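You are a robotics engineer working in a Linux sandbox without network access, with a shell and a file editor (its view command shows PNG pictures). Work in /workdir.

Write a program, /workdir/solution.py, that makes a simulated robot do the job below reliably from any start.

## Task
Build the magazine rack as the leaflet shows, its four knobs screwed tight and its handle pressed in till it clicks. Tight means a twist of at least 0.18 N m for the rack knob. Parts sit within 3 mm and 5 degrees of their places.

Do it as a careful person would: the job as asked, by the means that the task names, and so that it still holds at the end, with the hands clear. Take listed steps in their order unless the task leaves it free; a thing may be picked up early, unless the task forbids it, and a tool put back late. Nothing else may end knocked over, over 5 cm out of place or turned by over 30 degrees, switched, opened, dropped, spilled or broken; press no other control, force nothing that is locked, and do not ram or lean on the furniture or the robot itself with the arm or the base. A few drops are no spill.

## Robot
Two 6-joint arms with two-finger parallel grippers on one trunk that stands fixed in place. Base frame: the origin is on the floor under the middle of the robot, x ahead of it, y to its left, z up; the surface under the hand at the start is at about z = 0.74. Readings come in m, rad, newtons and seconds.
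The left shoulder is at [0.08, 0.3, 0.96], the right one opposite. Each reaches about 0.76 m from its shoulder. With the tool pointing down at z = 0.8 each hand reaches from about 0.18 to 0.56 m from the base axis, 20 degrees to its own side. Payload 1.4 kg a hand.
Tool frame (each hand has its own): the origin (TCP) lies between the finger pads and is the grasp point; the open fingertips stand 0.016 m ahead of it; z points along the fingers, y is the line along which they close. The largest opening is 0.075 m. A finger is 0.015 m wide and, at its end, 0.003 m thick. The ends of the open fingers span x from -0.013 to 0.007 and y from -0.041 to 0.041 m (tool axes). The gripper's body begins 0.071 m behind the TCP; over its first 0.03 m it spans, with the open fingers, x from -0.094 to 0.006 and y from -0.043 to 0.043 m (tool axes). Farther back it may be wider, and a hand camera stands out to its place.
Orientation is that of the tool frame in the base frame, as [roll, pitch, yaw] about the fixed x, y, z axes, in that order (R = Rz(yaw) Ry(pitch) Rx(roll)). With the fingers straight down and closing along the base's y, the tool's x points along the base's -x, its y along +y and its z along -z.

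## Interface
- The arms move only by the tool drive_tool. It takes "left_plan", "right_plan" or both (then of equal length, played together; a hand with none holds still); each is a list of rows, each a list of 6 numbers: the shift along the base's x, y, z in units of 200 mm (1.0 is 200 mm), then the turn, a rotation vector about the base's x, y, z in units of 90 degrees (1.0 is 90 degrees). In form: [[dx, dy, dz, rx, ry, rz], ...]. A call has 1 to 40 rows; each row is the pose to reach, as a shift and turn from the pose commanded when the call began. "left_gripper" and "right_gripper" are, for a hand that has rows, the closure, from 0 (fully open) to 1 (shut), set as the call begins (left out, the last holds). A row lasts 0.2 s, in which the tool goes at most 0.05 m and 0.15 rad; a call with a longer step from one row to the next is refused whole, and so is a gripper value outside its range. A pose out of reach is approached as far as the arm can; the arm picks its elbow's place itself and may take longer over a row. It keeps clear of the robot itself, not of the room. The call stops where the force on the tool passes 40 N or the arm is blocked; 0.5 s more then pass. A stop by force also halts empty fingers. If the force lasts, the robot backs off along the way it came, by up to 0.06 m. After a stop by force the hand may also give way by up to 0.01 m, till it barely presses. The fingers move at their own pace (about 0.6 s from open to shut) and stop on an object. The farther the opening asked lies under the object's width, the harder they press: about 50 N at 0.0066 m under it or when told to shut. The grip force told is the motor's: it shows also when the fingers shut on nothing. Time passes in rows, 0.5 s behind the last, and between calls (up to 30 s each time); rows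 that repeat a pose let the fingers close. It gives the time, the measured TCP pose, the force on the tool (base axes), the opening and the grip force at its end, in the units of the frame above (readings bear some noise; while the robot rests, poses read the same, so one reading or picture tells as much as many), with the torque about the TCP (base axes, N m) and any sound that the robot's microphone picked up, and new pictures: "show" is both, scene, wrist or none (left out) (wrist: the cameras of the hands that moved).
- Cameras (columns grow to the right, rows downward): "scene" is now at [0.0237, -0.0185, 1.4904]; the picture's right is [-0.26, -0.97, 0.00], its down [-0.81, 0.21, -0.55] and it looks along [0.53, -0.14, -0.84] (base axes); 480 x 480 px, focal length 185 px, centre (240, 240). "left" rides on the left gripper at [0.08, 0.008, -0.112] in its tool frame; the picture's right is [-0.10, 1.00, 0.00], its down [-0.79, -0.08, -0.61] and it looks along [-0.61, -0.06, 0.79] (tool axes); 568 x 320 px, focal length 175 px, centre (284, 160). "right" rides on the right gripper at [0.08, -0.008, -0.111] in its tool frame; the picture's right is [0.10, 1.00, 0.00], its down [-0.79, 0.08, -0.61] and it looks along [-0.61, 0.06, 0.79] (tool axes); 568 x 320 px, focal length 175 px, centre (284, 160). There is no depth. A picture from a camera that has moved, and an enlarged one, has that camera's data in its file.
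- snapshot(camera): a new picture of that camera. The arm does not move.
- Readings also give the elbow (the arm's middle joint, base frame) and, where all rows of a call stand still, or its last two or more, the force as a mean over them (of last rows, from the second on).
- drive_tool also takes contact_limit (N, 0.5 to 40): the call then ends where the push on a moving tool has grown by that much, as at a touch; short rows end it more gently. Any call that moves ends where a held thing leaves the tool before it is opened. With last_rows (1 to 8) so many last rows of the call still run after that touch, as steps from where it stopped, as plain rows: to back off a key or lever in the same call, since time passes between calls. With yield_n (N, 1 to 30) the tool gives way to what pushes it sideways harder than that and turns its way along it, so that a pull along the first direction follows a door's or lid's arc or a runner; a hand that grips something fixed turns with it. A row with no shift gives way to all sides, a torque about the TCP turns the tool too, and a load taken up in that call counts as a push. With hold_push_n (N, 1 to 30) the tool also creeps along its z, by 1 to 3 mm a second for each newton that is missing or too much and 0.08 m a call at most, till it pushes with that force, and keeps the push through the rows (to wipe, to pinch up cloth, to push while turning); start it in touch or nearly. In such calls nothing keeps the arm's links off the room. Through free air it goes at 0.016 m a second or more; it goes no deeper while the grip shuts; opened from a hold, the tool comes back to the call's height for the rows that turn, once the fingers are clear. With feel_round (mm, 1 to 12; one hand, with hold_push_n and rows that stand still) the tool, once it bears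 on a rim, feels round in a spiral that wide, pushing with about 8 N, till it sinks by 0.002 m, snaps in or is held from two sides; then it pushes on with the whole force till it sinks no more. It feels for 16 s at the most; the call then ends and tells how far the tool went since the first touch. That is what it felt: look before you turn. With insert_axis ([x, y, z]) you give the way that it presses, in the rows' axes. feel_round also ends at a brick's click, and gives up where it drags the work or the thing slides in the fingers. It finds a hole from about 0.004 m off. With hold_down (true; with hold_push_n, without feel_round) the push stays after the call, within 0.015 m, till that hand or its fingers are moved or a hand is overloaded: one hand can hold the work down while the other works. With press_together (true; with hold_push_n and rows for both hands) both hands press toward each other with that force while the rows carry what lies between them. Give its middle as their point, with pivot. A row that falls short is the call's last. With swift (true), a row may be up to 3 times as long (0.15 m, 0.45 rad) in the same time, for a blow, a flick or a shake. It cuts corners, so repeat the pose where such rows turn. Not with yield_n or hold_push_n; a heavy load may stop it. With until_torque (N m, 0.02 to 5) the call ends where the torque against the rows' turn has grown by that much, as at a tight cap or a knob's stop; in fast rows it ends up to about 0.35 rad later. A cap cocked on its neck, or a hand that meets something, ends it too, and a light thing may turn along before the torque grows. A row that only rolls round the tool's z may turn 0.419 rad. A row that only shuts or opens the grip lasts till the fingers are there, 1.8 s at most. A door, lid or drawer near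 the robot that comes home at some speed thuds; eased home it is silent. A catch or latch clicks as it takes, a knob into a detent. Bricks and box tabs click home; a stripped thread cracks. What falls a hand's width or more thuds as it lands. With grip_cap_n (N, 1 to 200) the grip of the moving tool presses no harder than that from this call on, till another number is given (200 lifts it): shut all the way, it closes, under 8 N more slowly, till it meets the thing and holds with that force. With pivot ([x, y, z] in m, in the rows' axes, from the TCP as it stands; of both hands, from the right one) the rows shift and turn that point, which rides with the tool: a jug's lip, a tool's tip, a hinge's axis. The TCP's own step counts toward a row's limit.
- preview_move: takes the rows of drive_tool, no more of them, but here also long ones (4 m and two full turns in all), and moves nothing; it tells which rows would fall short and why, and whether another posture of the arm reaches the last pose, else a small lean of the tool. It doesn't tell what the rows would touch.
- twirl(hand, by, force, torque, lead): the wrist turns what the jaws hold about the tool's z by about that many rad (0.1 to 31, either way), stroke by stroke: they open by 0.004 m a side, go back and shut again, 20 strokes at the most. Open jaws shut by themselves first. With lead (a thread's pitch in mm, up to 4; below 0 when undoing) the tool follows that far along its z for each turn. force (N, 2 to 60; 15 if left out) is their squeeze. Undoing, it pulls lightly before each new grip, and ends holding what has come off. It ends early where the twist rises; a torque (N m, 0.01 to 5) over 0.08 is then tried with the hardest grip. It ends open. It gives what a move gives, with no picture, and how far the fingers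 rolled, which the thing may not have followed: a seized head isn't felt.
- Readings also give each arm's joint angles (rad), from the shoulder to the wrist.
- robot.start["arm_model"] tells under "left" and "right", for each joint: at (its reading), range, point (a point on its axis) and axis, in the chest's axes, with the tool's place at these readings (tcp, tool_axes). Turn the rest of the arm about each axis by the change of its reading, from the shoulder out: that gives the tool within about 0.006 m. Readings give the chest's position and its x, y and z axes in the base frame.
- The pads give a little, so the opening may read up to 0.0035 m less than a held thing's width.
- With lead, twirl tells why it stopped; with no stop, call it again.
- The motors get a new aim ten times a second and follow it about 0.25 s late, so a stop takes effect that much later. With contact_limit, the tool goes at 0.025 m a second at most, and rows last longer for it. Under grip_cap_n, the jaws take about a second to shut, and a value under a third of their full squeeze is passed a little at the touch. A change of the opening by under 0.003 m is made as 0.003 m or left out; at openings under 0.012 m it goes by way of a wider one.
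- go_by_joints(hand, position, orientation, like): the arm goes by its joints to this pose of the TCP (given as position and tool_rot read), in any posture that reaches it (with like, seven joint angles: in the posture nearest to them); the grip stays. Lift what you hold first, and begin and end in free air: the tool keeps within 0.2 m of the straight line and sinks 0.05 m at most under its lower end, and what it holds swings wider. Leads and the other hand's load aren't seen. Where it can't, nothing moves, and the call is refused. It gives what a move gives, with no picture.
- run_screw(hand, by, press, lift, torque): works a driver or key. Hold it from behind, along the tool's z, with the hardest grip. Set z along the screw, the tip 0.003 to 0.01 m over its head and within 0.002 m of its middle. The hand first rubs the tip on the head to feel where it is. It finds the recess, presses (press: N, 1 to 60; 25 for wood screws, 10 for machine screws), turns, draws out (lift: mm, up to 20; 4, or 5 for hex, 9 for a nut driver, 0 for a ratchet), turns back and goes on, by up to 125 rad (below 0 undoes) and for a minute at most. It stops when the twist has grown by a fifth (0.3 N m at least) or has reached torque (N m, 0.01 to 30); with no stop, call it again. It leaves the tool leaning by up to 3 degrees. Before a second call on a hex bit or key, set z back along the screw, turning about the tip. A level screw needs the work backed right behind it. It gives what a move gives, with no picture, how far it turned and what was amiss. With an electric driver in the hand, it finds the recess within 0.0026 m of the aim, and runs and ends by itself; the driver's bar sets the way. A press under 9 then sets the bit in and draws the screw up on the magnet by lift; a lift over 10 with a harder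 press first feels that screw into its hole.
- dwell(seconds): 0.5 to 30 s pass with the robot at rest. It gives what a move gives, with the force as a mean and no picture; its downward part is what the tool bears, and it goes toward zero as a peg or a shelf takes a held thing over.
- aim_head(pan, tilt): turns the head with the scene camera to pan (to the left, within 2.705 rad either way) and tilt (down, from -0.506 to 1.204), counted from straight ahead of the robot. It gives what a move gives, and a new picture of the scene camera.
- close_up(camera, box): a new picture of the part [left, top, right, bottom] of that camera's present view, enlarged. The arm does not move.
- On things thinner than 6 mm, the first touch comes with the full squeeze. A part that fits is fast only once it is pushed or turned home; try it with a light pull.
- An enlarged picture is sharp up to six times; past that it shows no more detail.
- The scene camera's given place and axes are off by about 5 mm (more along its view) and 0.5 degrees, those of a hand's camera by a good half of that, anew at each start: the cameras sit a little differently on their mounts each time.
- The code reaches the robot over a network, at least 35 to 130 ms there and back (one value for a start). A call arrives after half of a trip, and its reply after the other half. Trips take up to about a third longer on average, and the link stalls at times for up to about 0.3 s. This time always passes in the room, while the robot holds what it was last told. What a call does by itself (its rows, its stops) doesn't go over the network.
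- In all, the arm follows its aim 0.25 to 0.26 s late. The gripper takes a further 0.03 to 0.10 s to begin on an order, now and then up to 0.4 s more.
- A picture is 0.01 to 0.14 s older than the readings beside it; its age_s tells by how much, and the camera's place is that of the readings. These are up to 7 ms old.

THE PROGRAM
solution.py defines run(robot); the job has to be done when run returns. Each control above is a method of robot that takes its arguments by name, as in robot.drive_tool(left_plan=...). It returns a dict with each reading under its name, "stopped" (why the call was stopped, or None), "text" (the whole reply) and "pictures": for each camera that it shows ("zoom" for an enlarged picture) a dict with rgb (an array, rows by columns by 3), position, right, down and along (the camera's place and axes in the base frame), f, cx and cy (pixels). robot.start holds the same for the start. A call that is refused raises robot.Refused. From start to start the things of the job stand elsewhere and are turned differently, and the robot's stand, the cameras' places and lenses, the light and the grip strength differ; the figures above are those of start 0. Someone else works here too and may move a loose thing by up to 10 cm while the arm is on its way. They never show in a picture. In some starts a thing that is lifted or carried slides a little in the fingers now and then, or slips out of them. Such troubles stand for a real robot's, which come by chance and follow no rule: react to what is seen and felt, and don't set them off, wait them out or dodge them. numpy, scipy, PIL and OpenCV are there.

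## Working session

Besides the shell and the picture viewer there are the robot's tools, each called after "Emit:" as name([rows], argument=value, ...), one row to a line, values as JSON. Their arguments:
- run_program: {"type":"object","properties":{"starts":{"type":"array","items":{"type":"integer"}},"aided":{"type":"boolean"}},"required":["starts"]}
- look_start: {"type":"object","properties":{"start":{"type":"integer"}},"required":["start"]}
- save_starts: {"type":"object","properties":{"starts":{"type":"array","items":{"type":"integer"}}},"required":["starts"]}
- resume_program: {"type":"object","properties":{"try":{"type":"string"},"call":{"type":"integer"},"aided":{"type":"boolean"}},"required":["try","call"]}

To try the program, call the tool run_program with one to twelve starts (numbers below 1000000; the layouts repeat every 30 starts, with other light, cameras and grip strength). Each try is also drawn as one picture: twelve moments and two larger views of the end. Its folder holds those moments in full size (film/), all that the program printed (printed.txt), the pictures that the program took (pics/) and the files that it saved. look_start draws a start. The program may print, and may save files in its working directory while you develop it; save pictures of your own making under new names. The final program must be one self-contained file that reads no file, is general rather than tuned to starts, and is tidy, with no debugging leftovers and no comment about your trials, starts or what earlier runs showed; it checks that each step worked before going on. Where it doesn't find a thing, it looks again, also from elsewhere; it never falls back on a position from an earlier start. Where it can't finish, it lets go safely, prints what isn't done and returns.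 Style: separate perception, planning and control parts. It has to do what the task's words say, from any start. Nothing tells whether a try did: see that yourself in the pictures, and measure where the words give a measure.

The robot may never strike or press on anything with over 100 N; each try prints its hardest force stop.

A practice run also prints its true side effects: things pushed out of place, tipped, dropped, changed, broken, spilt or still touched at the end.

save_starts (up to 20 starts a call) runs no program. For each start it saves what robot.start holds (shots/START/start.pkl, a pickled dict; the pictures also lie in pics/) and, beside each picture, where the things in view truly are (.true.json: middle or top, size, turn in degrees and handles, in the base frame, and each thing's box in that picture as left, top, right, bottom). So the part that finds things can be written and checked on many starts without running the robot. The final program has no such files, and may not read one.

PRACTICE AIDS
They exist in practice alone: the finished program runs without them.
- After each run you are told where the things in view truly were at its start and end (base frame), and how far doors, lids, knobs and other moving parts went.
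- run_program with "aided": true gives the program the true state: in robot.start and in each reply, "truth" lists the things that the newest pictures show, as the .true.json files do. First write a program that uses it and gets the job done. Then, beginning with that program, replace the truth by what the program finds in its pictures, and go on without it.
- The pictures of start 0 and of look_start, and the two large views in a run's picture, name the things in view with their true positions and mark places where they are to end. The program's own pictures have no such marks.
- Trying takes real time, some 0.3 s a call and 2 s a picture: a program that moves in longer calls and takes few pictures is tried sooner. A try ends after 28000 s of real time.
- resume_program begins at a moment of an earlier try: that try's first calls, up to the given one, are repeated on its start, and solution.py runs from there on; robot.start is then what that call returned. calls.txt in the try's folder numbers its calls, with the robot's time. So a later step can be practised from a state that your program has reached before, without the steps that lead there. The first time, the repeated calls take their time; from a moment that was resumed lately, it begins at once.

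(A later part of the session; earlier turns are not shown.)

```bash
cd /workdir && cat src/p4_plan.py
```

```text
# =============================================================================
# PLANNING
# =============================================================================

JOINT_MARGIN = 0.09
FINGER_SOLIDS = finger_shape(1).solids
FINGER_CORNERS = np.vstack([solid.corners for solid in FINGER_SOLIDS])
HAND_CORNERS = np.array([corner for low, high in HAND_BLOCKS for corner in itertools.product(*zip(low, high))])


def gap_between(beads, others):
    low, high = beads[:, :3].min(0), beads[:, :3].max(0)
    others = others[box_distance(others[:, :3], low, high) < 0.1]
    return (cdist(beads[:, :3], others[:, :3]) - beads[:, 3:] - others[:, 3]).min(initial=0.05)


def fingertip_level(pose, opening):
    finger = FINGER_CORNERS + (0, opening / 2, 0)
    return apply(pose, [finger, finger * (1, -1, 1)])[..., 2].min()


def hand_gap(pose, opening, beads):
    """The least distance from a hand to the beads, up to 0.05 m."""
    local = apply(inverse(pose), beads[:, :3])
    near = box_distance(local, np.array([-0.1, -0.065, -0.2]), np.array([0.11, 0.065, 0.02])) < 0.05 + beads[:, 3]
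    local, radii = local[near], beads[near, 3]
    gaps = box_distance(local[:, None], HAND_BLOCKS[:, 0], HAND_BLOCKS[:, 1]).min(1)
    folded = np.c_[local[:, 0], abs(local[:, 1]) - opening / 2, local[:, 2], np.ones(len(local))]
    under = fingertip_level(pose, opening) - beads[near, 2]
    for solid in FINGER_SOLIDS:
        gaps = np.minimum(gaps, np.maximum((folded @ solid.planes.T).max(1), under))
    return (gaps - radii).min(initial=0.05)


def arm_gap(hand, pose, opening, beads, load=None):
    """The least distance from an arm, its hand and its load (beads in the tool frame) to the beads."""
    _, fore, link, _ = hand.kinematics.links(hand.kinematics.joints(pose))
    limbs = np.vstack([apply(fore, np.outer(np.linspace(0, Kinematics.FORE, 9), UP)),
                       apply(link, [(x, 0, z) for x in (0, -0.05) for z in (0.035, Kinematics.LINK)])])
    gap = min(hand_gap(pose, opening, beads), gap_between(np.c_[limbs, np.full(len(limbs), 0.04)], beads),
              apply(pose, HAND_CORNERS)[:, 2].min() - TABLE_Z)
    if load is not None:
        gap = min(gap, gap_between(np.c_[apply(pose, load[:, :3]), load[:, 3]], beads))
    return gap


def line(start, end, pitch=0.015):
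    """Poses along the straight way from one pose to another, without the first."""
    twist = difference(start, end)
    count = int(max(norm(twist[:3]), 0.2 * norm(twist[3:])) / pitch) + 1
    return [displaced(start, twist * (k + 1) / count) for k in range(count)]


def holding(hand, pose, height=0.0):
    """The tool pose that has a hand's load at some height over a pose."""
    return raised(pose, height) @ inverse(hand.load.local)


def in_reach(hand, *poses):
    return all(hand.margin(pose) > JOINT_MARGIN for pose in poses)


def leaned_into_reach(hand, pose):
    """The pose, leaning away from the shoulder no more than is needed to reach it, or None."""
    heading = hand.kinematics.heading_to(pose[:3, 3])
    for lean in np.arange(0, 66, 5) * DEG:
        leaning = displaced(pose, np.r_[0, 0, 0, lean * np.sin(heading), -lean * np.cos(heading), 0])
        if in_reach(hand, leaning):
            return leaning
    return None


def above(hand, pose, height):
    """A pose to come down from, or to rise to."""
    over = leaned_into_reach(hand, raised(pose, height))
    return raised(pose, height) if over is None else over


def plan_route(world, hand, goal):
    """Poses that lead a hand to the goal round or over the things, with its load by choice well over the table."""
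    kinematics, start, beads = hand.kinematics, hand.tool.pose, world.obstacles(hand)
    load = None if hand.load is None else hand.load.beads(hand.load.local)
    ends = np.array([kinematics.joints(start), kinematics.joints(goal)])
    lows = np.vstack([(0, 0, FINGERTIP)] + ([] if load is None else [load[:, :3]]))

    def gap(pose):
        return min(arm_gap(hand, pose, hand.opening, beads, load), apply(pose, lows)[:, 2].min() - TABLE_Z)

    stops = []
    for end in (start, goal):
        inward = unit((kinematics.foot - end[:3, 3]) * (1, 1, 0))
        stops += [shift(*(inward * back + UP * up)) @ end for back in (0, 0.06, 0.14)
                  for up in (0, 0.03, 0.07, 0.12, 0.17, 0.23, 0.3) if back + up > 0 and end[2, 3] + up < 1.22]
    stops = [leaned_into_reach(hand, stop) for stop in stops]
    nodes = np.vstack([ends] + [kinematics.joints(stop) for stop in stops if stop is not None and gap(stop) > 0])
    weights = np.array([0.45, 0.45, 0.35, 0.25, 0.2, 0.15])
    end_gaps, end_places = np.array([gap(start), gap(goal)]), np.array([start[:3, 3], goal[:3, 3]])

    def leg(a, b):
        count = int(norm((nodes[b] - nodes[a]) * weights) / 0.015) + 1
        return [kinematics.links(joints)[3] for joints in np.linspace(nodes[a], nodes[b], count + 1)[1:]]

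    def toll(poses):
        """The price of passing close to things; near the ends the hand may be as close as it is there."""
        total = 0.0
        for pose in poses:
            away = norm((end_places - pose[:3, 3]) * (1, 1, 0.2))
            room, allowed = gap(pose), (end_gaps - 3 * MM + 0.1 * away).min()
            if room < min(4 * MM, allowed):
                return np.inf
            total += 2 * max(0.03 - room, 0) + 500 * max(min(10 * MM, allowed) - room, 0)
            total += 0 if load is None else 0.3 * max(0.08 - world.inset(pose[:3, 3]), 0)
        return total

    costs = cdist(nodes * weights, nodes * weights) + 0.02
    checked = np.zeros(costs.shape, bool)
    while True:
        distances, before = dijkstra(costs, indices=0, return_predecessors=True)
        if np.isinf(distances[1]):
            raise Trouble(f"the {hand.side} hand has no clear way")
        chain = [1]
        while chain[0] != 0:
            chain.insert(0, before[chain[0]])
        pairs = list(zip(chain, chain[1:]))
        if all(checked[pair] for pair in pairs):
            return [pose for pair in pairs for pose in leg(*pair)][:-1] + [goal]
        for a, b in pairs:
            if not checked[a, b]:
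                costs[a, b] = costs[b, a] = costs[a, b] + toll(leg(a, b))
                checked[a, b] = checked[b, a] = True


def rest_pose(hand):
    """Drawn back and turned aside, out of the scene camera's view of the table."""
    heading = hand.outward * 55 * DEG
    return tool_pose(hand.kinematics.foot + (0.25 * np.cos(heading), 0.25 * np.sin(heading), 0.08), heading, 20 * DEG)


def overhead_gap(pose, opening, beads):
    """The least distance from a hand to the beads as it goes straight up from a pose."""
    high = beads[beads[:, 2] > pose[2, 3]]
    return hand_gap(pose, opening, np.vstack([high - (0, 0, drop, 0) for drop in np.arange(0.03, 0.2, 0.03)]))


def merit(hand, pose, opening, beads, rise, caution=1.0):
    """How good a pose is to come down to from some height: minus infinity if it is out of reach or blocked."""
    margin = min(hand.margin(pose), hand.margin(raised(pose, rise))) if pose[2, 2] < 0.2 else 0
    if margin < caution * JOINT_MARGIN:
        return -np.inf
    gap = min(arm_gap(hand, raised(pose, height), opening, beads) for height in (0, rise / 2, rise))
    if gap < caution * 3 * MM or overhead_gap(raised(pose, rise), opening, beads) < caution * 5 * MM:
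        return -np.inf
    wrist = abs(hand.kinematics.joints(pose)[4:]).sum()
    failures = sum(span(difference(pose, other)) < 0.15 for other in hand.tried)
    return min(gap, 18 * MM) / (6 * MM) + min(margin, 0.22) / 0.1 - 0.3 * wrist - 0.5 * failures ** 2


def best_of(options, complaint):
    """The first choice among those options that can be carried out at all."""
    options = [option for option in options if option[0] > -np.inf]
    if not options:
        raise NoPlan(complaint)
    return first_choice(options)


def plan_lookout(hand, target, aside, beads):
    """A pose above all things from which a hand's camera sees a place from the side and, by choice, from beyond."""
    options = []
    for beyond, skew, roll in itertools.product(np.arange(0.12, -0.2, -0.06), (0, 20, 35), range(-30, 61, 15)):
        eye = np.array([target[0] + beyond, target[1] + hand.outward * aside, TABLE_Z + 0.33])
        sight = unit(target - eye)
        pointing = tool_pose(eye, np.arctan2(sight[1], sight[0]), np.arccos(-sight[2]))
        past_fingers = turn(x=-hand.outward * skew * DEG) @ turn(y=(14 + skew / 2) * DEG)
        pose = pointing @ turn(z=hand.outward * roll * DEG) @ past_fingers @ shift(*-hand.camera.local[:3, 3])
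        options.append((merit(hand, pose, hand.opening, beads, 0) + 20 * beyond - abs(roll) / 60, pose))
    return best_of(options, f"the {hand.side} hand has no place to look from")[0]


# ---- The base

def base_gap(world, pose, beads):
    """The room round the base at a pose, on the table and beside the beads."""
    beside = (distance_beside(beads[:, :3], pose, BASE_SIZE) - beads[:, 3]).min()
    return min(beside, 4 * (4 * MM + world.inset(footprint(pose, BASE_SIZE)).min()))


def plan_base_way(world):
    """Poses that slide the base to where both hands can work over it from straight above."""
    beads = world.obstacles(but=world.things(world.base) + world.knobs)
    beads = beads[beads[:, 2] < TABLE_Z + 0.05]
    feet = [hand.kinematics.foot[:2] for hand in world.hands.values()]
    places = [(x, y, yaw * DEG) for x in np.arange(0.33, 0.5, 0.006) for y in np.arange(-0.12, 0.121, 0.008)
              for yaw in range(78, 103, 4)]

    def cost(x, y, yaw):
        pose = on_table(x, y, yaw)
        gap = base_gap(world, pose, beads)
        stretch = cdist(apply(pose, [(*post, 0) for post in POSTS])[:, :2], feet).min(1).max()
        flaws = ((x - 0.33) / 0.05, y / 0.05, (yaw - np.pi / 2) / (8 * DEG),
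                 max(stretch - 0.43, 0) / 0.02, max(0.035 - gap, 0) / 0.012)
        return np.square(flaws).sum() + 1000 * max(0.01 - gap, 0)

    def ways(start, goal):
        for x, aside, yaw in itertools.product(np.linspace(start[0], goal[0], 5), np.arange(-0.06, 0.061, 0.015),
                                               np.linspace(start[2], goal[2], 5)):
            via = on_table(x, (start[1] + goal[1]) / 2 + aside, yaw)
            yield line(on_table(*start), via, 0.012) + line(via, on_table(*goal), 0.012)

    def way_cost(poses):
        return 0.1 * len(poses) + sum((max(0.02 - base_gap(world, pose, beads), 0) / 0.01) ** 2 for pose in poses)

    (*spot, across), now = min(places, key=lambda place: cost(*place)), yaw_of(world.base.pose)
    angles = [angle for angle in wrap(across - now + np.array([0, np.pi])) if abs(angle) < 100 * DEG]
    return min((way for angle in angles for way in ways((*world.base.place[:2], now), (*spot, now + angle))),
               key=way_cost)


POST_GRIP_HEIGHT, POST_OPENING, POST_RISE = 0.118, 0.040, 0.07


def post_holds(world, hand, post, way):
    """A hand's holds on a post: for each its merit, how many poses of the way it can go, and its pose on the base."""
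    base, options = world.base, [(-np.inf, 0, None)]
    place = apply(base.pose, (*post, POST_GRIP_HEIGHT))
    around, own = world.obstacles(but=world.things(base)), np.vstack([body.beads() for body in world.things(base)])
    beads = np.vstack([around, own[norm(own[:, :2] - place[:2]) > 0.012]])
    for tilt, aside in itertools.product(range(15, 60, 10), range(-75, 76, 15)):
        pose = tool_pose(place, hand.kinematics.heading_to(place) + aside * DEG, tilt * DEG)
        worth, hold = merit(hand, pose, POST_OPENING, beads, 0.02), inverse(base.pose) @ pose
        if worth > -np.inf:
            path = (step @ hold for step in way)
            free = (in_reach(hand, step) and hand_gap(step, POST_OPENING, around) > 8 * MM for step in path)
            options.append((worth - tilt / 40, len(list(itertools.takewhile(bool, free))), hold))
    return options


def arms_apart(holds, way):
    """Whether the arms keep their distance along the way, at their holds on the base as well as over them."""
    def swept(hand, pose):
        return np.vstack([hand.beads(pose), hand.beads(above(hand, pose, POST_RISE))])

    steps = [way[k] for k in np.linspace(0, len(way) - 1, 6).astype(int)]
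    return all(gap_between(*(swept(hand, step @ hold) for hand, hold in holds.items())) > 0.045 for step in steps)


def plan_drag(world, way):
    """A hold for each hand on a post, one at either end of the base, and how many poses of the way they can go."""
    hands, plans = (world.hands["left"], world.hands["right"]), []
    options = {(hand, post): post_holds(world, hand, post, way) for hand in hands for post in POSTS}
    for left, right in itertools.product(POSTS, POSTS):
        first, last = (apply(pose, (*left, 0)) - apply(pose, (*right, 0)) for pose in (world.base.pose, way[-1]))
        if left[0] == right[0] or first[1] < -0.03 or last[1] < 0:
            continue
        pairs = (zip(*pair) for pair in itertools.product(options[hands[0], left], options[hands[1], right]))
        pairs = [(10 * min(counts) + sum(worths), dict(zip(hands, holds)), min(counts))
                 for worths, counts, holds in pairs if min(counts)]
        for worth, holds, count in sorted(pairs, key=lambda pair: -pair[0])[:100]:
            if arms_apart(holds, [world.base.pose] + way[:count]):
                plans.append((worth, holds, count))
                break
    return best_of(plans, "the posts of the base are out of reach")


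# ---- Taking and placing the parts

def knob_hold(tilt):
    """The fingers' lowest corner stays just over the knob's foot, and close to its axis."""
    height = 4 * MM + FINGERTIP * np.cos(tilt) + FINGER_EDGE * np.sin(tilt)
    return tool_pose((-0.009 * np.sin(tilt), 0, height), 0, tilt)


@dataclass
class Handling:
    """How a kind of part is gripped and fitted."""

    width: float  # between the pads
    opening: float  # of the fingers as they come and go
    rise: float  # frees it from its holder or seat
    likes: list  # the motions that leave it the same
    holds: list  # tool poses in its frame, each after its cost
    pegs: list  # its points that have to meet their holes or studs
    depth: float  # how high over its seat they meet them
    play: float  # how far aside they may be and still go in
    pushes: tuple  # the heights over its seat that it is pushed toward, one after the other
    home: float  # under this height over its seat it has gone in

    def opening_with(self, caution):
        return self.width + caution * (self.opening - self.width)


TILTS = np.arange(0, 56, 5) * DEG
STEEP_TILTS = np.array([55, 62, 70, 80, 90]) * DEG  # for parts that have fallen over
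END_FOR_END = shift(z=SPINDLE_LENGTH) @ turn(x=np.pi)
HANDLING = {
    SPINDLE: Handling(
        width=SPINDLE_WIDTH, opening=0.028, rise=0.05, likes=spins(24) + [END_FOR_END @ spin for spin in spins(24)],
        holds=[(4 * abs(tilt - 10 * DEG) + 80 * abs(height - 0.112), tool_pose(UP * height, 0, tilt))
               for tilt in (*TILTS[2:10], *STEEP_TILTS, *-STEEP_TILTS) for height in (0.112, 0.128, 0.088)],
< truncated lines 299-315 >
...p.arange(-90, 91, 15) * DEG],
        pegs=[(x, 0, 0) for x in (-LEG_X, LEG_X)], depth=BASE_SIZE[2] - HOLE_FLOOR, play=2.2 * MM,
        pushes=(8 * MM, -3 * MM, -7 * MM), home=4 * MM),
}
BEST_MERIT = 5.2
LEAST_CAUTION = 0.4
FIRST_STROKE = 8  # of a knob's like turns


def grips(hand, part):
    """Whether the opening of shut fingers is that of a part; their pads give a little."""
    width = HANDLING[part.shape].width
    askew = abs(part.pose[:3, 2] @ hand.tool.pose[:3, 1]) > 0.3
    return (min(part.shape.size[2], width) if askew else width) - 4 * MM < hand.opening < width + 2 * MM


def peg_offsets(part, pose):
    pegs = HANDLING[part.shape].pegs
    return apply(part.pose, pegs) - apply(pose, pegs)


def best_take(hand, shape, pose, hold, beads, caution=1.0):
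    """The merit and the tool pose to take a part with a hold, the fingertips staying over what it rests on."""
    handling = HANDLING[shape]
    opening = handling.opening_with(caution)
    levels = apply(pose, shape.corners)[:, 2]
    floor = levels.min() + min(3.1 * MM, 0.16 * np.ptp(levels))
    options = [(-np.inf, None)]
    for take in (pose @ like @ hold for like in handling.likes):
        if take[2, 2] < -0.4 and abs(take[2, 1]) < 0.45:
            take = raised(take, max(floor - fingertip_level(take, opening), 0))
            options.append((merit(hand, take, opening, beads, handling.rise, caution), take))
    return max(options, key=lambda option: option[0])


def best_leave(hand, shape, grip, seats, beads, stroke, caution=1.0):
    """The merit and the pose for a held part at one of the seats, the first ones by choice, with room for a stroke."""
    handling, options = HANDLING[shape], [(-np.inf, None)]
    rise = handling.depth + 0.015 if stroke else handling.rise
    for rank, seat in enumerate(seats):
        poses = [seat @ like for like in handling.likes]
        merits = [merit(hand, pose @ grip, handling.opening, beads, rise, caution) for pose in poses]
        merits = np.min([np.roll(merits, k) for k in range(stroke + 1)], 0)
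        options.append((merits.max() - 0.3 * rank, poses[merits.argmax()]))
    return max(options, key=lambda option: option[0])


def plan_fetch(world, parts, seats, stroke=0, caution=1.0):
    """The hand, the part, the tool pose and the opening to take it with, such that it can go on to one of the seats."""
    options = [(-np.inf,)]
    for part, hand in itertools.product(parts if seats else [], world.hands.values()):
        beads, handling = world.obstacles(but=[part]), HANDLING[part.shape]
        for cost, hold in sorted(handling.holds, key=lambda option: option[0]):
            cost += 8 * norm(part.place - seats[0][:3, 3])
            if 2 * BEST_MERIT - cost < max(option[0] for option in options):
                break
            worth, take = best_take(hand, part.shape, part.pose, hold, beads, caution)
            if worth > -np.inf:
                worth += best_leave(hand, part.shape, inverse(part.pose) @ take, seats, beads, stroke, caution)[0]
                options.append((worth - cost, hand, part, take, handling.opening_with(caution)))
    if caution > LEAST_CAUTION and max(option[0] for option in options) == -np.inf:
        return plan_fetch(world, parts, seats, stroke, LEAST_CAUTION)
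    return best_of(options, f"no {parts[0].name} can be brought to its place" if parts else "a part is missing")


def plan_leave(world, hand, seats, stroke=0):
    """The pose in which a hand can best put its load on one of the seats."""
    load, beads = hand.load, world.obstacles(but=[hand.load])
    option = best_leave(hand, load.shape, inverse(load.local), seats, beads, stroke, LEAST_CAUTION / 2)
    return best_of([option], f"the {load.name} cannot be brought to its place")[0]


# ---- Knobs and rails that have fallen

BY_THE_TIPS = shift(z=5 * MM - FINGERTIP)


def toppled(part):
    return lean_of(part.pose) > 45 * DEG


def cramped(world, part):
    """Whether neither hand can take a part with any of its usual holds."""
    beads = world.obstacles(but=[part])
    return all(best_take(hand, part.shape, part.pose, hold, beads, LEAST_CAUTION)[0] == -np.inf
               for _, hold in HANDLING[part.shape].holds for hand in world.hands.values())


def room_round(world, part, motion, beads):
    """How freely a part would lie after a motion; tall things count from farther off."""
    place, moved = apply(motion, part.middle), part.beads(motion @ part.pose)
    tall = beads[beads[:, 2] > TABLE_Z + 0.05, :2]
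    room = min(gap_between(moved, beads), world.inset(moved[:, :3]).min() - 0.03)
    return room + 0.2 * min(norm(tall - place[:2]).min(), 0.16)


def roomy_motions(world, part, beads, reach):
    """Some level motions that bring a part to places with room round them, at about some reach from an arm."""
    feet, middle = [hand.kinematics.foot[:2] for hand in world.hands.values()], part.middle

    def flaw(motion):
        place = apply(motion, middle)
        stretch = cdist([place[:2]], feet).min() - reach
        return 0.05 * norm(place - middle) + 1.5 * stretch ** 2 - room_round(world, part, motion, beads)

    steps = np.arange(-0.3, 0.31, 0.05)
    places = [(*(middle[:2] + step), TABLE_Z + Mark.LEVEL) for step in itertools.product(steps, steps)]
    return sorted((shift(*place) @ spin @ shift(*-middle) for place in places for spin in spins(8)), key=flaw)[:48]


def layings(hand, part, take, motions, beads):
    """The options to take a part with a tool pose and, after one of the motions, to put it on the table."""
    handling, opening = HANDLING[part.shape], HANDLING[part.shape].opening_with(0.7)
    worth = merit(hand, take, opening, beads, handling.rise, LEAST_CAUTION)
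    for motion in motions if worth > -np.inf else []:
        motion = raised(motion, TABLE_Z - apply(motion @ part.pose, part.shape.corners)[:, 2].min())
        put, room = motion @ take, gap_between(part.beads(motion @ part.pose), beads)
        later = min(merit(hand, put @ shift(z=-back), handling.opening, beads, handling.rise) for back in (0, 0.025))
        if later > -np.inf and room > 0.012:
            stretch = norm((put[:3, 3] - hand.kinematics.foot)[:2])
            yield worth + later + 40 * room - 20 * max(stretch - 0.4, 0), hand, take, opening, put


def rightings(world, part, beads):
    """The options to put a part down so far turned that it drops on its next face."""
    middle = part.middle
    motions = [motion for reach in (0.34, 0.55) for motion in roomy_motions(world, part, beads, reach)]
    if lean_of(part.pose) < 135 * DEG:
        axes = [unit(np.cross(part.pose[:3, 2], UP))]
    else:
        axes = [(part.pose @ spin)[:3, 0] for spin in spins(6 if part.shape is KNOB else 2)]
    headings = (-np.pi / 2, np.pi / 2) if part.shape is KNOB else (0, np.pi)
    for axis, angle in itertools.product(axes, np.array([62, 75, 90]) * DEG):
        turned = [motion @ shift(*middle) @ turn(*axis * angle) @ shift(*-middle) for motion in motions]
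        for hand, heading, tilt in itertools.product(world.hands.values(), headings, np.arange(-40, 51, 10) * DEG):
            take = tool_pose(middle, np.arctan2(axis[1], axis[0]) + heading, tilt) @ BY_THE_TIPS
            yield from ((worth + 10 * angle, *rest) for worth, *rest in layings(hand, part, take, turned, beads))


def freeings(world, part, beads):
    """The options to take a part in whatever way there is room for and to put it down as it lies, the best first."""
    opening, rise = HANDLING[part.shape].opening_with(0.7), HANDLING[part.shape].rise
    motions, options = roomy_motions(world, part, beads, 0.34), []
    ends, count = ((0,), 24) if part.shape is KNOB else ((0, -0.07, 0.07, -POST_X, POST_X), 2)
    for hand, x, roll in itertools.product(world.hands.values(), ends, np.arange(-20, 21, 10) * DEG):
        place = part.middle + x * part.pose[:3, 0]
        takes = [tool_pose(place, yaw_of(part.pose), 0) @ spin @ turn(x=roll) @ BY_THE_TIPS @ turn(y=-tilt)
                 for spin in spins(count) for tilt in np.arange(-40, 51, 10) * DEG]
        takes = [raised(take, place[2] - 9 * MM - fingertip_level(take, opening)) for take in takes]
        take = max(takes, key=lambda pose: merit(hand, pose, opening, beads, rise, LEAST_CAUTION))
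        cost = 20 * abs(x) + 6 * abs(roll)
        options += [(worth - cost, *rest) for worth, *rest in layings(hand, part, take, motions, beads)]
    return sorted(options, key=lambda option: -option[0])


def plan_relaying(world, part):
    """The hand, its pose and opening to take a part, and its pose to put it down turned up or with room for that."""
    beads = world.obstacles(but=[part])
    options = list(rightings(world, part, beads)) if toppled(part) else []
    if options:
        return first_choice(options)
    for _, hand, take, opening, put in freeings(world, part, beads)[:40]:
        laid = Body(part.name, part.shape, put @ inverse(take) @ part.pose)
        if not toppled(laid) or any(rightings(world, laid, beads)):
            return hand, take, opening, put
    raise NoPlan(f"a {part.name} lies where it cannot be taken as it should")


FORK = 8 * MM


def plan_nudge(world, knob):
    """The hand and the two poses between which its fingers, parted as a fork, push a knob into the open."""
    beads, rise, options = world.obstacles(but=[knob]), HANDLING[KNOB].rise, []
    least = min(gap_between(knob.beads(), beads), 0) - 3 * MM
    for heading, length in itertools.product(spins(36), (0.05, 0.1, 0.15, 0.22)):
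        yaw = yaw_of(world.base.pose @ heading)
        along = turn(z=yaw)[:3, 0]
        push = shift(*length * along)
        if any(gap_between(knob.beads(pose), beads) < least for pose in line(knob.pose, push @ knob.pose)):
            continue
        away = norm(apply(push, knob.place) - world.base.place)
        gain = 1000 * (room_round(world, knob, push, beads) + min(away, 0.24)) - 100 * length
        for roll, tilt, spin in itertools.product((-30, -20, 0, 20, 30), (0, 25), spins(2)):
            attitude = turn(x=roll * DEG) @ turn(y=-tilt * DEG) @ spin
            start = tool_pose(knob.middle - 0.027 * along, yaw, 0) @ attitude @ BY_THE_TIPS
            for hand in world.hands.values() if hand_gap(start, FORK, knob.beads()) > 2 * MM else []:
                if merit(hand, start, FORK, beads, rise, LEAST_CAUTION) > -np.inf:
                    way = [start] + line(start, push @ start, 0.04)
                    worth = min(merit(hand, pose, FORK, beads, rise, LEAST_CAUTION) for pose in way)
                    options.append((worth + gain, hand, start, way[-1]))
    return best_of(options, "a knob lies where no finger gets at it")


# ---- The knobs

def finished_beads(world, pose, but=()):
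    """The obstacles as they will be once the rack stands at a pose."""
    rack = [(BASE, np.eye(4))] + [(shape, seat) for shape in (RAIL, KNOB) for seat in SEATS[shape]]
    return np.vstack([world.obstacles(but=[world.base, *world.spindles, *world.rails, *but])]
                     + [Body("part", shape, pose @ seat).beads() for shape, seat in rack])


def handy(world, pose, beads):
    """Whether some hand could take a knob that stands at a pose from nearly straight above."""
    return any(best_take(hand, KNOB, pose, hold, beads)[0] > 2
               for hand in world.hands.values() for _, hold in HANDLING[KNOB].holds[:4:3])


def distance_from_way(places, way):
    return np.min([distance_beside(places, pose, BASE_SIZE) for pose in way], 0)


def in_the_way(world, knob, way):
    now = distance_from_way(knob.place, [world.base.pose])
    return distance_from_way(knob.place, way) < min(0.026, now - MM)


def free_spots(world, knob, way):
    """Poses on the table, beside the base's way, where a knob can wait for its turn; the best first."""
    now, later = world.obstacles(but=[knob]), finished_beads(world, way[-1], [knob])
    spots = np.array([(x, y, TABLE_Z) for x in np.arange(0.25, 0.6, 0.015) for y in np.arange(-0.6, 0.6, 0.015)])
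    low = now[now[:, 2] < TABLE_Z + 0.05]
    beside = (cdist(spots[:, :2], low[:, :2]) - low[:, 3]).min(1)
    room = np.min([beside, distance_from_way(spots, way), world.inset(spots)], 0)
    safety, options = 60 * np.minimum(room, 0.055) + 8 * np.minimum(world.inset(spots), 0.11), []
    for hand in world.hands.values():
        foot = hand.kinematics.foot
        crowd = sum(other.place[1] * foot[1] > 0 and not in_the_way(world, other, way)
                    for other in world.waiting(KNOB) if other is not knob)
        appeal = safety - norm(spots - knob.place) - 70 * (norm((spots - foot)[:, :2]) - 0.33) ** 2
        appeal[(room < 0.032) | (spots[:, 1] * foot[1] < 0)] = -np.inf
        for _ in range(6):
            k = appeal.argmax()
            if appeal[k] > -np.inf and handy(world, shift(*spots[k]), later):
                options.append((appeal[k] - 2 * (crowd >= 2), shift(*spots[k])))
            appeal[norm(spots - spots[k]) < 0.035] = -np.inf
    return [spot for _, spot in sorted(options, key=lambda option: -option[0])]


def plan_strokes(world, knob):
    """The hand to turn a knob on its stud, and its poses in the knob's frame along one clockwise stroke."""
    handling, options = HANDLING[KNOB], []
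    beads = world.obstacles(but=[knob, world.base, *world.spindles, *world.rails])
    for hand, (cost, hold) in itertools.product(world.hands.values(), handling.holds[:8]):
        ahead = hand.kinematics.heading_to(knob.place) - yaw_of(knob.pose)
        poses = [shift(z=2 * MM) @ turn(z=ahead + angle) @ hold for angle in np.linspace(88, -88, 11) * DEG]
        merits = [merit(hand, knob.pose @ pose, handling.opening, beads, 0.01) for pose in poses]
        for free, stroke in itertools.groupby(zip(merits, poses), key=lambda option: option[0] > -np.inf):
            merits, stroke = zip(*stroke)
            if free and len(stroke) > 3:
                options.append((len(stroke) + 0.5 * min(merits) - cost, hand, stroke))
    return best_of(options, "a knob cannot be turned")


def sweep_of(stroke):
    return -wrap(yaw_of(stroke[-1] @ inverse(stroke[0])))


# ---- The handle

ASTRIDE = 0.013


def plan_press(world):
    """The hand to press the handle down, and its pose with the fingertips astride the grip."""
    beads, options = world.obstacles(but=[world.handle]), []
    top = UP * (GRIP_HEIGHT + np.sqrt(GRIP_WIDTH ** 2 - ASTRIDE ** 2) / 2)
    for hand, like, tilt in itertools.product(world.hands.values(), spins(2), np.arange(-15, 46, 5) * DEG):
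        back = FINGERTIP + FINGER_EDGE * abs(np.tan(tilt))
        pose = world.handle.pose @ like @ tool_pose(top, 0, tilt) @ shift(z=-back)
        lever = norm((apply(pose, Kinematics.WRIST) - apply(world.handle.pose, top))[:2])
        options.append((merit(hand, pose, ASTRIDE, beads, 0.03) - 30 * lever, hand, pose))
    return best_of(options, "the top of the handle is out of reach")
```

```bash
cd /workdir && cat src/p6_job.py
```

```text
# =============================================================================
# JOB
# =============================================================================

# Where to aim, in units of a part's play, as one try after another fails to go in.
AIMS = [(0, 0)] * 3 + [(1, 0), (-1, 0), (0, 1), (0, -1)]


class Builder:
    ATTEMPTS, MOST_STEPS = 6, 70
    # Twists as read. The least has the 0.18 N m asked for, the wrist's friction and the reading's scatter in it.
    TWIST_LEAST, TWIST_WANTED = 0.33, 0.43
    PUSH_FIRM, PUSH_MOST = 24, 33

    def __init__(self, robot):
        self.world = World({side: Hand(side, (0.06, y, 0.96)) for side, y in (("left", 0.3), ("right", -0.3))})
        self.hands = list(self.world.hands.values())
        self.eyes = Eyes(robot, self.world)
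        self.arms = Arms(robot, self.world, self.eyes.calibrations)
        self.preparations = [("clear the view", self.wake), ("find the parts", self.get_bearings),
                             ("place the base", self.bring_base)]
        self.setbacks = (Trouble, robot.Refused, np.linalg.LinAlgError)
        self.fastened = []
        self.checked = False

    def open_steps(self):
        """The steps that are still to do, in the leaflet's order."""
        world = self.world
        steps = self.preparations + [("set a spindle", self.set_spindle)] * len(world.free_seats(SPINDLE))
        steps += [("set a rail", self.set_rail, seat) for seat in world.free_seats(RAIL)]
        for name, step, shape in (("screw a knob tight", self.screw_knob, KNOB),
                                  ("press in the handle", self.set_handle, HANDLE)):
            steps += [(name, step, seat) for seat in SEATS[shape] if world.seated(shape, seat) not in self.fastened]
        return steps + [("check the rack", self.inspect)] * (not self.checked)

    def next_step(self):
        """The first open step, unless the hands are free and a part has to be found or turned up before it."""
        world, steps = self.world, []
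        if len(self.preparations) <= 1 and all(hand.load is None for hand in self.hands):
            steps += [(f"find a {body.name}", self.search, body) for body in world.wanted()]
            steps += [(f"turn a {part.name} up", self.lay_anew, part)
                      for part in world.waiting(RAIL) + world.waiting(KNOB) if toppled(part)]
        return (steps + self.open_steps())[0]

    def build(self):
        """Works through the steps, trying each again after a fresh look if it fails."""
        name, failures = "begin", 0
        for _ in range(self.MOST_STEPS):
            if not self.open_steps() or failures >= self.ATTEMPTS:
                break
            try:
                if failures:
                    self.recover(afresh=failures > 1)
                name, step, *arguments = self.next_step()
                step(*arguments)
            except self.setbacks as trouble:
                print(f"Trouble while trying to {name}: {trouble}.")
                failures += 2 if isinstance(trouble, NoPlan) else 1
            else:
                self.preparations, failures = [rest for rest in self.preparations if rest[0] != name], 0
                STEP(self, name)
        if self.open_steps():
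            self.give_up()

    # ---- Getting ready, and getting out of trouble

    def wake(self):
        """Lifts the hands out from among the things and draws them aside."""
        arms, (left, right) = self.arms, self.hands
        self.eyes.open({hand.side: arms.reading(hand) for hand in self.hands})
        arms.open(right, 0.03)
        paths = {right: [shift(0, 0.02, 0.04) @ right.tool.pose, shift(-0.02, 0.04, 0.09) @ right.tool.pose],
                 left: [raised(left.tool.pose, 0.04), shift(-0.02, 0, 0.09) @ left.tool.pose]}
        arms.drive(paths, SLOW)
        drawn_in = {hand: hand.kinematics.foot * (1, 0.9, 1) + (0.19, 0, 0.08) for hand in self.hands}
        arms.drive({hand: [tool_pose(place, 0, 15 * DEG), rest_pose(hand)] for hand, place in drawn_in.items()}, FAST)

    def get_bearings(self):
        """Finds the things, and learns from them where the cameras and the hands truly are."""
        world = self.world
        for _ in range(2):
            self.eyes.survey(world.kit)
            self.eyes.level_scene_camera()
            if not world.missing:
                break
        for hand in self.hands:
            heading = hand.kinematics.heading_to(world.things()[0].place)
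            place = hand.kinematics.foot + (0.29 * np.cos(heading), 0.29 * np.sin(heading), 0.05)
            self.arms.travel(hand, tool_pose(place, heading, 10 * DEG), MAX_OPENING)
            self.eyes.measure_mount(hand)
            self.eyes.look(hand)
            self.park(hand)

    def park(self, *hands):
        for hand in hands:
            if norm(hand.tool.place - rest_pose(hand)[:3, 3]) > 0.03:
                self.arms.travel(hand, rest_pose(hand))

    def make_way(self, hand, *poses):
        """Parks a hand unless it is well to its own side of where the other one is to work."""
        if min(hand.outward * (hand.tool.place[1] - pose[1, 3]) for pose in poses) < 0.2:
            self.park(hand)

    def post(self, hand, lookout):
        if span(difference(hand.tool.pose, lookout)) > 0.03:
            self.arms.travel(hand, lookout)
            self.eyes.look(hand)

    def witness(self, hand, pose):
        """Has a hand look at a pose on the base from the side."""
        middle = self.world.base.place + 0.1 * UP
        aside = max(0.42, hand.outward * (pose[1, 3] - middle[1]) + 0.33)
        self.post(hand, plan_lookout(hand, middle, aside, self.world.obstacles()))

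    def withdraw(self, hand):
        """Lets go of what is not a load, and rises if it is among the things."""
        if hand.load is None and hand_gap(hand.tool.pose, hand.opening, self.world.obstacles(hand)) > 0.03:
            return
        if hand.load is None and self.arms.squeezes(hand):
            self.arms.open(hand, hand.opening + 0.014)
        self.arms.move(hand, above(hand, hand.tool.pose, np.clip(1.02 - hand.tool.place[2], 0, 0.05)))

    def recover(self, afresh):
        """Draws the hands back and looks the table over; to begin afresh, it also puts down what they hold."""
        for hand in self.hands:
            self.withdraw(hand)
        for part in self.empty_hands() if afresh else []:
            if part.parent is None:
                self.world.lose(part)
        self.park(*[hand for hand in self.hands if hand.load is None])
        self.eyes.survey(self.world.holders)

    def search(self, body):
        """Has all cameras look for a thing: where the head sees the like of it, where it was last, and all over."""
        eyes, cameras = self.eyes, [self.eyes.scene] + [hand.camera for hand in self.hands]
        self.park(*self.hands)
        likely = [site[:2, 3] for site in eyes.spot(body, eyes.scene)[:1]]
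        for place in (*likely, body.place[:2], (0.5, 0), (0.5, -0.3), (0.5, 0.3)):
            self.park(*self.hands)
            for hand in self.hands:
                with suppress(NoPlan):
                    self.post(hand, plan_lookout(hand, np.r_[place, TABLE_Z], 0.25, self.world.obstacles(hand)))
            if any(eyes.examine(body, site) for camera in cameras for site in eyes.spot(body, camera)):
                CHECK(self, [body])
                self.park(*self.hands)
                return
        raise NoPlan(f"the {body.name} is nowhere to be seen")

    def lay_anew(self, part):
        """Gives a fallen part a quarter turn or more room; how it lies then has to be seen anew."""
        arms = self.arms
        try:
            hand, take, opening, put = plan_relaying(self.world, part)
        except NoPlan:
            if part.shape is not KNOB:
                raise
            self.nudge(part)
            return
        spot = put @ inverse(take) @ part.pose
        self.park(self.world.partner(hand))
        self.take(hand, part, take, opening)
        self.touch_down(hand, spot)
        arms.move(hand, raised(hand.tool.pose, 8 * MM * abs(put[2, 1])))
        self.release(hand, part.pose)
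        self.world.lose(part)
        back = hand.tool.pose @ shift(z=-0.025)
        arms.move(hand, back, raised(back, HANDLING[part.shape].rise))

    def nudge(self, knob):
        """Pushes a knob that cannot be gripped into the open."""
        hand, start, end = plan_nudge(self.world, knob)
        self.park(self.world.partner(hand))
        hand.tried.append(start)
        self.reach_round(hand, knob, start, FORK, HANDLING[KNOB].rise)
        self.world.lose(knob)
        self.arms.move(hand, end @ inverse(start) @ hand.tool.pose, pace=CREEP)
        self.arms.move(hand, above(hand, hand.tool.pose, HANDLING[KNOB].rise))

    def put_back(self, hand):
        """Returns the load to where it was taken from."""
        arms, source, rise = self.arms, hand.source, HANDLING[hand.load.shape].rise
        self.make_way(self.world.partner(hand), source.pose)
        arms.travel(hand, holding(hand, source.pose, rise))
        for aside in AIMS:
            aim = source.pose @ shift(*np.multiply(aside, 2 * MM))
            arms.line_up(hand, aim, rise)
            with suppress(Trouble):
                self.eyes.sight(hand, aim, looseness=1.5)
            arms.line_up(hand, aim, rise)
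            arms.feel(hand, holding(hand, aim, -2 * MM), 15)
            if peg_offsets(hand.load, aim)[:, 2].max() < 0.015:
                break
        part = self.release(hand, source.pose, source.parent)
        arms.move(hand, above(hand, hand.tool.pose, rise))
        return part

    def empty_hands(self):
        """Puts back whatever is held; returns those parts."""
        return [self.put_back(hand) for hand in self.hands if hand.load is not None]

    def give_up(self):
        """Empties the hands, draws them clear and tells what is left to do."""
        for action, hand in itertools.product((self.withdraw, self.put_back, self.park), self.hands):
            try:
                if hand.load is not None or action != self.put_back:
                    action(hand)
            except self.setbacks as trouble:
                print(f"Trouble while letting go: {trouble}.")
        for name, count in Counter(name for name, *_ in self.open_steps()).items():
            print(f"Not done: {name}" + f" ({count} times)" * (count > 1))

    # ---- Taking and placing

    def reach_round(self, hand, body, pose, opening, rise):
        """Brings the open fingers down round a part."""
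        arms, grip = self.arms, inverse(body.pose) @ pose
        arms.open(hand, opening)
        arms.travel(hand, above(hand, pose, rise))
        self.eyes.watch(hand, body)
        arms.settle(hand, above(hand, body.pose @ grip, rise), 2.5 * MM)
        arms.move(hand, raised(body.pose @ grip, 5 * MM), rests=1)
        self.eyes.watch(hand, body)
        arms.settle(hand, body.pose @ grip, 1.5 * MM)
        if norm(hand.tool.place - (body.pose @ grip)[:3, 3]) > 0.012:
            raise Trouble(f"the {hand.side} hand does not get to the {body.name}")

    def take(self, hand, part, pose, opening):
        """Grips a part and lifts it."""
        rise, grip = HANDLING[part.shape].rise, inverse(part.pose) @ pose
        hand.tried.append(pose)
        self.reach_round(hand, part, pose, opening, rise)
        self.arms.shut(hand)
        if not grips(hand, part):
            self.arms.open(hand, opening)
            self.arms.move(hand, above(hand, hand.tool.pose, rise))
            if part.parent is None:
                self.world.lose(part)
            raise Trouble(f"the fingers missed the {part.name}")
        beside = to_twist(inverse(hand.tool.pose) @ part.pose @ grip) * (1, 0, 1, 0, 1, 0)
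        hand.load, hand.source, hand.tried = part, Body("source", pose=part.local, parent=part.parent), []
        part.put(hand.tool.pose @ from_twist(beside) @ inverse(grip), hand.tool)
        self.arms.move(hand, raised(hand.tool.pose, rise))

    def fetch(self, parts, seats, stroke=0):
        """Takes one of the parts that can go on to one of the seats, unless one is held already; returns the hand."""
        for hand in self.hands:
            if hand.load in parts:
                return hand
        self.empty_hands()
        for _ in range(3 if parts and parts[0].shape in (RAIL, KNOB) else 0):
            if not all(cramped(self.world, part) for part in parts):
                break
            self.lay_anew(parts[0])
            self.search(parts[0])
        hand, part, pose, opening = plan_fetch(self.world, parts, seats, stroke)
        self.make_way(self.world.partner(hand), part.pose, *seats)
        self.take(hand, part, pose, opening)
        return hand

    def touch_down(self, hand, spot):
        """Lowers the load till it stands at a spot, which tells how deep it lies in the fingers."""
        load = hand.load
        self.arms.travel(hand, holding(hand, spot, 0.02))
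        self.eyes.look(hand)
        self.arms.feel(hand, holding(hand, spot, -7 * MM), 15)
        self.eyes.look(hand)
        LOG('   touch', TW(difference(spot, load.pose)))
        load.put(raised(load.pose, spot[2, 3] - load.place[2]), hand.tool)

    def release(self, hand, pose, parent=None):
        self.arms.ease(hand)
        load, hand.load = hand.load, None
        load.put(pose, parent)
        self.arms.open(hand, HANDLING[load.shape].opening)
        return load

    def lower_in(self, hand, pose):
        """Lines the load up over its pose on the base and lowers it till it is seen to have gone in."""
        arms, base, load = self.arms, self.world.base, hand.load
        handling, seat = HANDLING[load.shape], inverse(base.pose) @ pose

        def offsets(aim):
            self.eyes.sight(hand, base.pose @ seat)
            LOG('   offsets', 1000 * peg_offsets(load, base.pose @ aim).ravel(), round(lean_of(load.pose) / DEG, 1)); CHECK(self, [load, base])
            return peg_offsets(load, base.pose @ aim)

        self.witness(self.world.partner(hand), pose)
        arms.travel(hand, holding(hand, pose, handling.depth + 0.014))
        self.eyes.sight(hand, pose, looseness=1.5)
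        for aside in AIMS:
            aim = shift(*np.multiply(aside, handling.play)) @ seat
            for _ in range(3):
                arms.line_up(hand, base.pose @ aim, handling.depth + 4 * MM)
                if norm(offsets(aim)[:, :2]).max() < handling.play:
                    break
            for push in handling.pushes:
                arms.feel(hand, holding(hand, base.pose @ aim, push), 15)
                height = offsets(seat)[:, 2].max()
                if height < handling.home:
                    return base.pose @ seat
                if height > handling.depth - 2.5 * MM:
                    break
                aim = seat
            arms.move(hand, raised(hand.tool.pose, handling.depth + 8 * MM - peg_offsets(load, pose)[:, 2].min()))
        raise Trouble(f"the {load.name} does not go in")

    def mount(self, parts, seats):
        """Fetches one of the parts and lowers it onto one of the base's seats; returns the hand and the pose."""
        hand = self.fetch(parts, [self.world.base.pose @ seat for seat in seats])
        return hand, self.lower_in(hand, plan_leave(self.world, hand, [self.world.base.pose @ seat for seat in seats]))

    def leave(self, hand, pose):
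        """Lets go of a part on the base, rises clear of it and sees that it has stayed."""
        part = self.release(hand, pose, self.world.base)
        self.arms.move(hand, raised(hand.tool.pose, HANDLING[part.shape].rise))
        self.eyes.verify(hand, [part])
        CHECK(self, [part, self.world.base])

    # ---- Step 1: the base

    def bring_base(self):
        """Slides the base to where both hands reach it, and sets the knobs where they can be taken later."""
        world = self.world
        self.empty_hands()
        for _ in range(3):
            way = plan_base_way(world)
            if span(difference(world.base.pose, way[-1])) < 0.02:
                break
            self.move_knobs([knob for knob in world.waiting(KNOB) if in_the_way(world, knob, way)], way)
            self.drag_base(way)
        if yaw_of(world.base.pose) < 0:
            world.base.put(world.base.pose @ turn(z=np.pi))
        awkward = [knob for knob in world.waiting(KNOB)
                   if not handy(world, knob.pose, finished_beads(world, world.base.pose, [knob]))]
        self.move_knobs(awkward, [world.base.pose])

    def move_knobs(self, knobs, way):
        for knob in knobs:
            with suppress(NoPlan):
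                self.move_knob([knob], free_spots(self.world, knob, way))

    def move_knob(self, knobs, spots, parent=None):
        hand = self.fetch(knobs, spots)
        spot = plan_leave(self.world, hand, spots)
        self.touch_down(hand, spot)
        knob = self.release(hand, shift(*hand.load.place), parent)
        self.arms.move(hand, raised(hand.tool.pose, HANDLING[KNOB].rise))
        self.eyes.watch(hand, knob)

    def drag_base(self, way):
        """Takes a post in each hand and draws the base along the way, as far as they reach."""
        arms, base = self.arms, self.world.base
        holds, count = plan_drag(self.world, way)
        self.park(*self.hands)
        for hand, hold in holds.items():
            hand.tried.append(base.pose @ hold)
            self.reach_round(hand, base, base.pose @ hold, POST_OPENING, POST_RISE)
        for hand in holds:
            arms.shut(hand, 30)
        if any(abs(hand.opening - POST_WIDTH) > 3 * MM for hand in holds):
            raise Trouble("the fingers missed a post")
        poses = [raised(pose, 4 * MM) for pose in [base.pose] + way[:count]] + [way[count - 1]]
        arms.drive({hand: [pose @ hold for pose in poses] for hand, hold in holds.items()}, SLOW, rests=1)
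        lags = [sum(norm(hand.tool.place - (pose @ hold)[:3, 3]) for hand, hold in holds.items()) for pose in way]
        base.put(way[np.argmin(lags)])
        for hand in holds:
            hand.tried = []
            arms.open(hand, POST_OPENING)
        arms.drive({hand: [above(hand, hand.tool.pose, POST_RISE)] for hand in holds}, SLOW)
        self.park(*self.hands)
        if not self.eyes.locate(base):
            raise Trouble("the base did not come along")
        self.eyes.survey(self.world.holders)

    # ---- Steps 2 and 3: the spindles and the rails

    def set_spindle(self):
        world = self.world
        spindles = sorted(world.waiting(SPINDLE), key=lambda spindle: norm(spindle.place - world.base.place))
        fallen = [spindle for spindle in spindles if spindle.parent is None]
        self.leave(*self.mount(spindles, world.free_seats(SPINDLE)[:None if fallen else 1]))

    def set_rail(self, seat):
        self.leave(*self.mount(self.world.waiting(RAIL), [seat]))

    # ---- Step 4: the knobs

    def screw_knob(self, seat):
        if self.world.seated(KNOB, seat) is None:
            self.start_knob(seat)
        knob = self.world.seated(KNOB, seat)
        hand, stroke = plan_strokes(self.world, knob)
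        if norm(hand.tool.place - knob.place) > 0.03:
            self.withdraw(self.world.partner(hand))
            self.make_way(self.world.partner(hand), knob.pose)
            self.reach_round(hand, knob, knob.pose @ stroke[0], HANDLING[KNOB].opening, HANDLING[KNOB].rise)
        self.run_down(hand, knob, stroke)
        self.tighten(hand, knob, stroke)
        self.fastened.append(knob)
        self.arms.move(hand, above(hand, hand.tool.pose, HANDLING[KNOB].rise))

    def start_knob(self, seat):
        """Sets a knob on its stud and turns it, pressing, till the thread has taken it."""
        world, base = self.world, self.world.base
        try:
            hand = self.fetch(world.waiting(KNOB), [base.pose @ seat], FIRST_STROKE)
        except NoPlan:
            on_rails = [base.pose @ shift(share * seat[0, 3], y, RAIL_TOP)
                        for share in (0.5, 0.25, 0) for y in (ROW_Y, -ROW_Y)]
            self.move_knob(world.waiting(KNOB), on_rails, base)
            hand = self.fetch(world.waiting(KNOB), [base.pose @ seat], FIRST_STROKE)
        pose = plan_leave(world, hand, [base.pose @ seat], FIRST_STROKE)
        self.touch_down(hand, shift(*base.pose[:3, 0] * -0.025 * np.sign(seat[0, 3])) @ pose)
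        pose = self.lower_in(hand, pose)
        stroke = [holding(hand, pose @ inverse(like), 2 * MM) for like in HANDLING[KNOB].likes[:FIRST_STROKE + 1]]
        self.arms.move(hand, *stroke, pace=FAST, pressing=True)
        self.release(hand, raised(pose, 5.5 * MM), base)

    def swing_back(self, hand, knob, stroke):
        """Takes the open fingers back to the start of the stroke; returns how high the knob stands over the rail."""
        arms, base = self.arms, self.world.base
        poses = [knob.pose @ grip for grip in stroke]
        here = np.argmin([span(difference(hand.tool.pose, pose)) for pose in poses])
        if span(difference(hand.tool.pose, poses[here])) > 0.02 or not grips(hand, knob):
            arms.open(hand, HANDLING[KNOB].opening)
            arms.move(hand, poses[here], pace=FAST)
        if arms.swing(hand, poses[here::-1], 0.038):
            raise Trouble("the fingers caught on something")
        fit = self.eyes.look(hand, {base: sliding(base, 2 * MM, 0.7 * DEG), knob: freedom((0, 0, 2 * MM))})
        if fit.share([knob]) < 0.3:
            raise Trouble("the knob is not on its stud")
        LOG('   height', round((knob.local[2, 3] - RAIL_TOP) * 1000, 1), 'centre', TW(difference(knob.pose @ stroke[0], hand.tool.pose))); CHECK(self, [knob])
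        arms.settle(hand, knob.pose @ stroke[0], 3.5 * MM)
        return knob.local[2, 3] - RAIL_TOP

    def run_down(self, hand, knob, stroke):
        """Spins a knob down to the rail with a light grip, which slips once it is there."""
        height = self.swing_back(hand, knob, stroke)
        for _ in range(int(np.ceil(height / THREAD_PITCH * 2 * np.pi / sweep_of(stroke)))):
            self.arms.swing(hand, [knob.pose @ grip for grip in stroke], 0, pressing=True, grip_cap_n=12)
            height = self.swing_back(hand, knob, stroke)
        if height > 4 * MM:
            raise Trouble("the knob does not run down")

    def tighten(self, hand, knob, stroke):
        for _ in range(100 // len(stroke)):
            self.arms.settle(hand, knob.pose @ stroke[0], 1.5 * MM)
            self.arms.shut(hand)
            twist = self.wrench(hand, knob, stroke)
            self.arms.open(hand, HANDLING[KNOB].opening)
            LOG('   peak', twist)
            if twist >= self.TWIST_LEAST:
                knob.local[2, 3] = RAIL_TOP
                return
            self.swing_back(hand, knob, stroke)
        raise Trouble("the knob does not come tight")

    def wrench(self, hand, knob, stroke):
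        """One slow stroke with the full grip, in small steps once the knob resists; returns the twist felt at rest."""
        arms, twist = self.arms, 0.0
        poses = [knob.pose @ turn(z=-angle) @ stroke[0] for angle in np.arange(0, sweep_of(stroke), 2.5 * DEG)]
        if grips(hand, knob):
            arms.drive({hand: poses}, 1.5 * SLOW, rests=3, pressing=True, until_torque=0.15)
        here = np.argmin([span(difference(hand.tool.pose, pose)) for pose in poses])
        for pose in poses[here + 1:][:20]:
            if twist < self.TWIST_WANTED and grips(hand, knob):
                arms.move(hand, pose, pace=FAST, rests=3, pressing=True)
                twist = max(twist, arms.twist_felt(hand))
        return twist

    # ---- Step 5: the handle

    def set_handle(self, seat):
        arms, handle = self.arms, self.world.handle
        if self.world.seated(HANDLE, seat) is None:
            self.fetch(self.world.waiting(HANDLE), [self.world.base.pose @ seat])
            arms.clicked = False
            self.leave(*self.mount([handle], [seat]))
        hand, pose = plan_press(self.world)
        self.make_way(self.world.partner(hand), pose)
        self.reach_round(hand, handle, raised(pose, 3 * MM), ASTRIDE, 0.03)
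        pose = hand.tool.pose
        for depth in np.arange(8, 40, 3) * MM:
            stopped = arms.drive({hand: [raised(pose, -depth)]}, CREEP, rests=2, pressing=True)
            if stopped or arms.push_felt(hand) > (self.PUSH_FIRM if arms.clicked else self.PUSH_MOST):
                break
        arms.drive({hand: [raised(pose, 0.01)]}, SLOW)  # this may stop as the grip leaves the fingertips
        arms.move(hand, raised(pose, 0.03))
        if not arms.clicked:
            raise Trouble("the handle does not click")
        self.fastened.append(handle)

    def inspect(self):
        """Looks the rack over from the head and from both ends, and draws the hands clear."""
        base = self.world.base
        for hand in self.hands:
            self.witness(hand, base.pose)
        self.eyes.verify(self.hands[0], [part for part in self.world.things(base) if part is not base])
        self.park(*self.hands)
        self.checked = True


def run(robot):
    Builder(robot).build()
```

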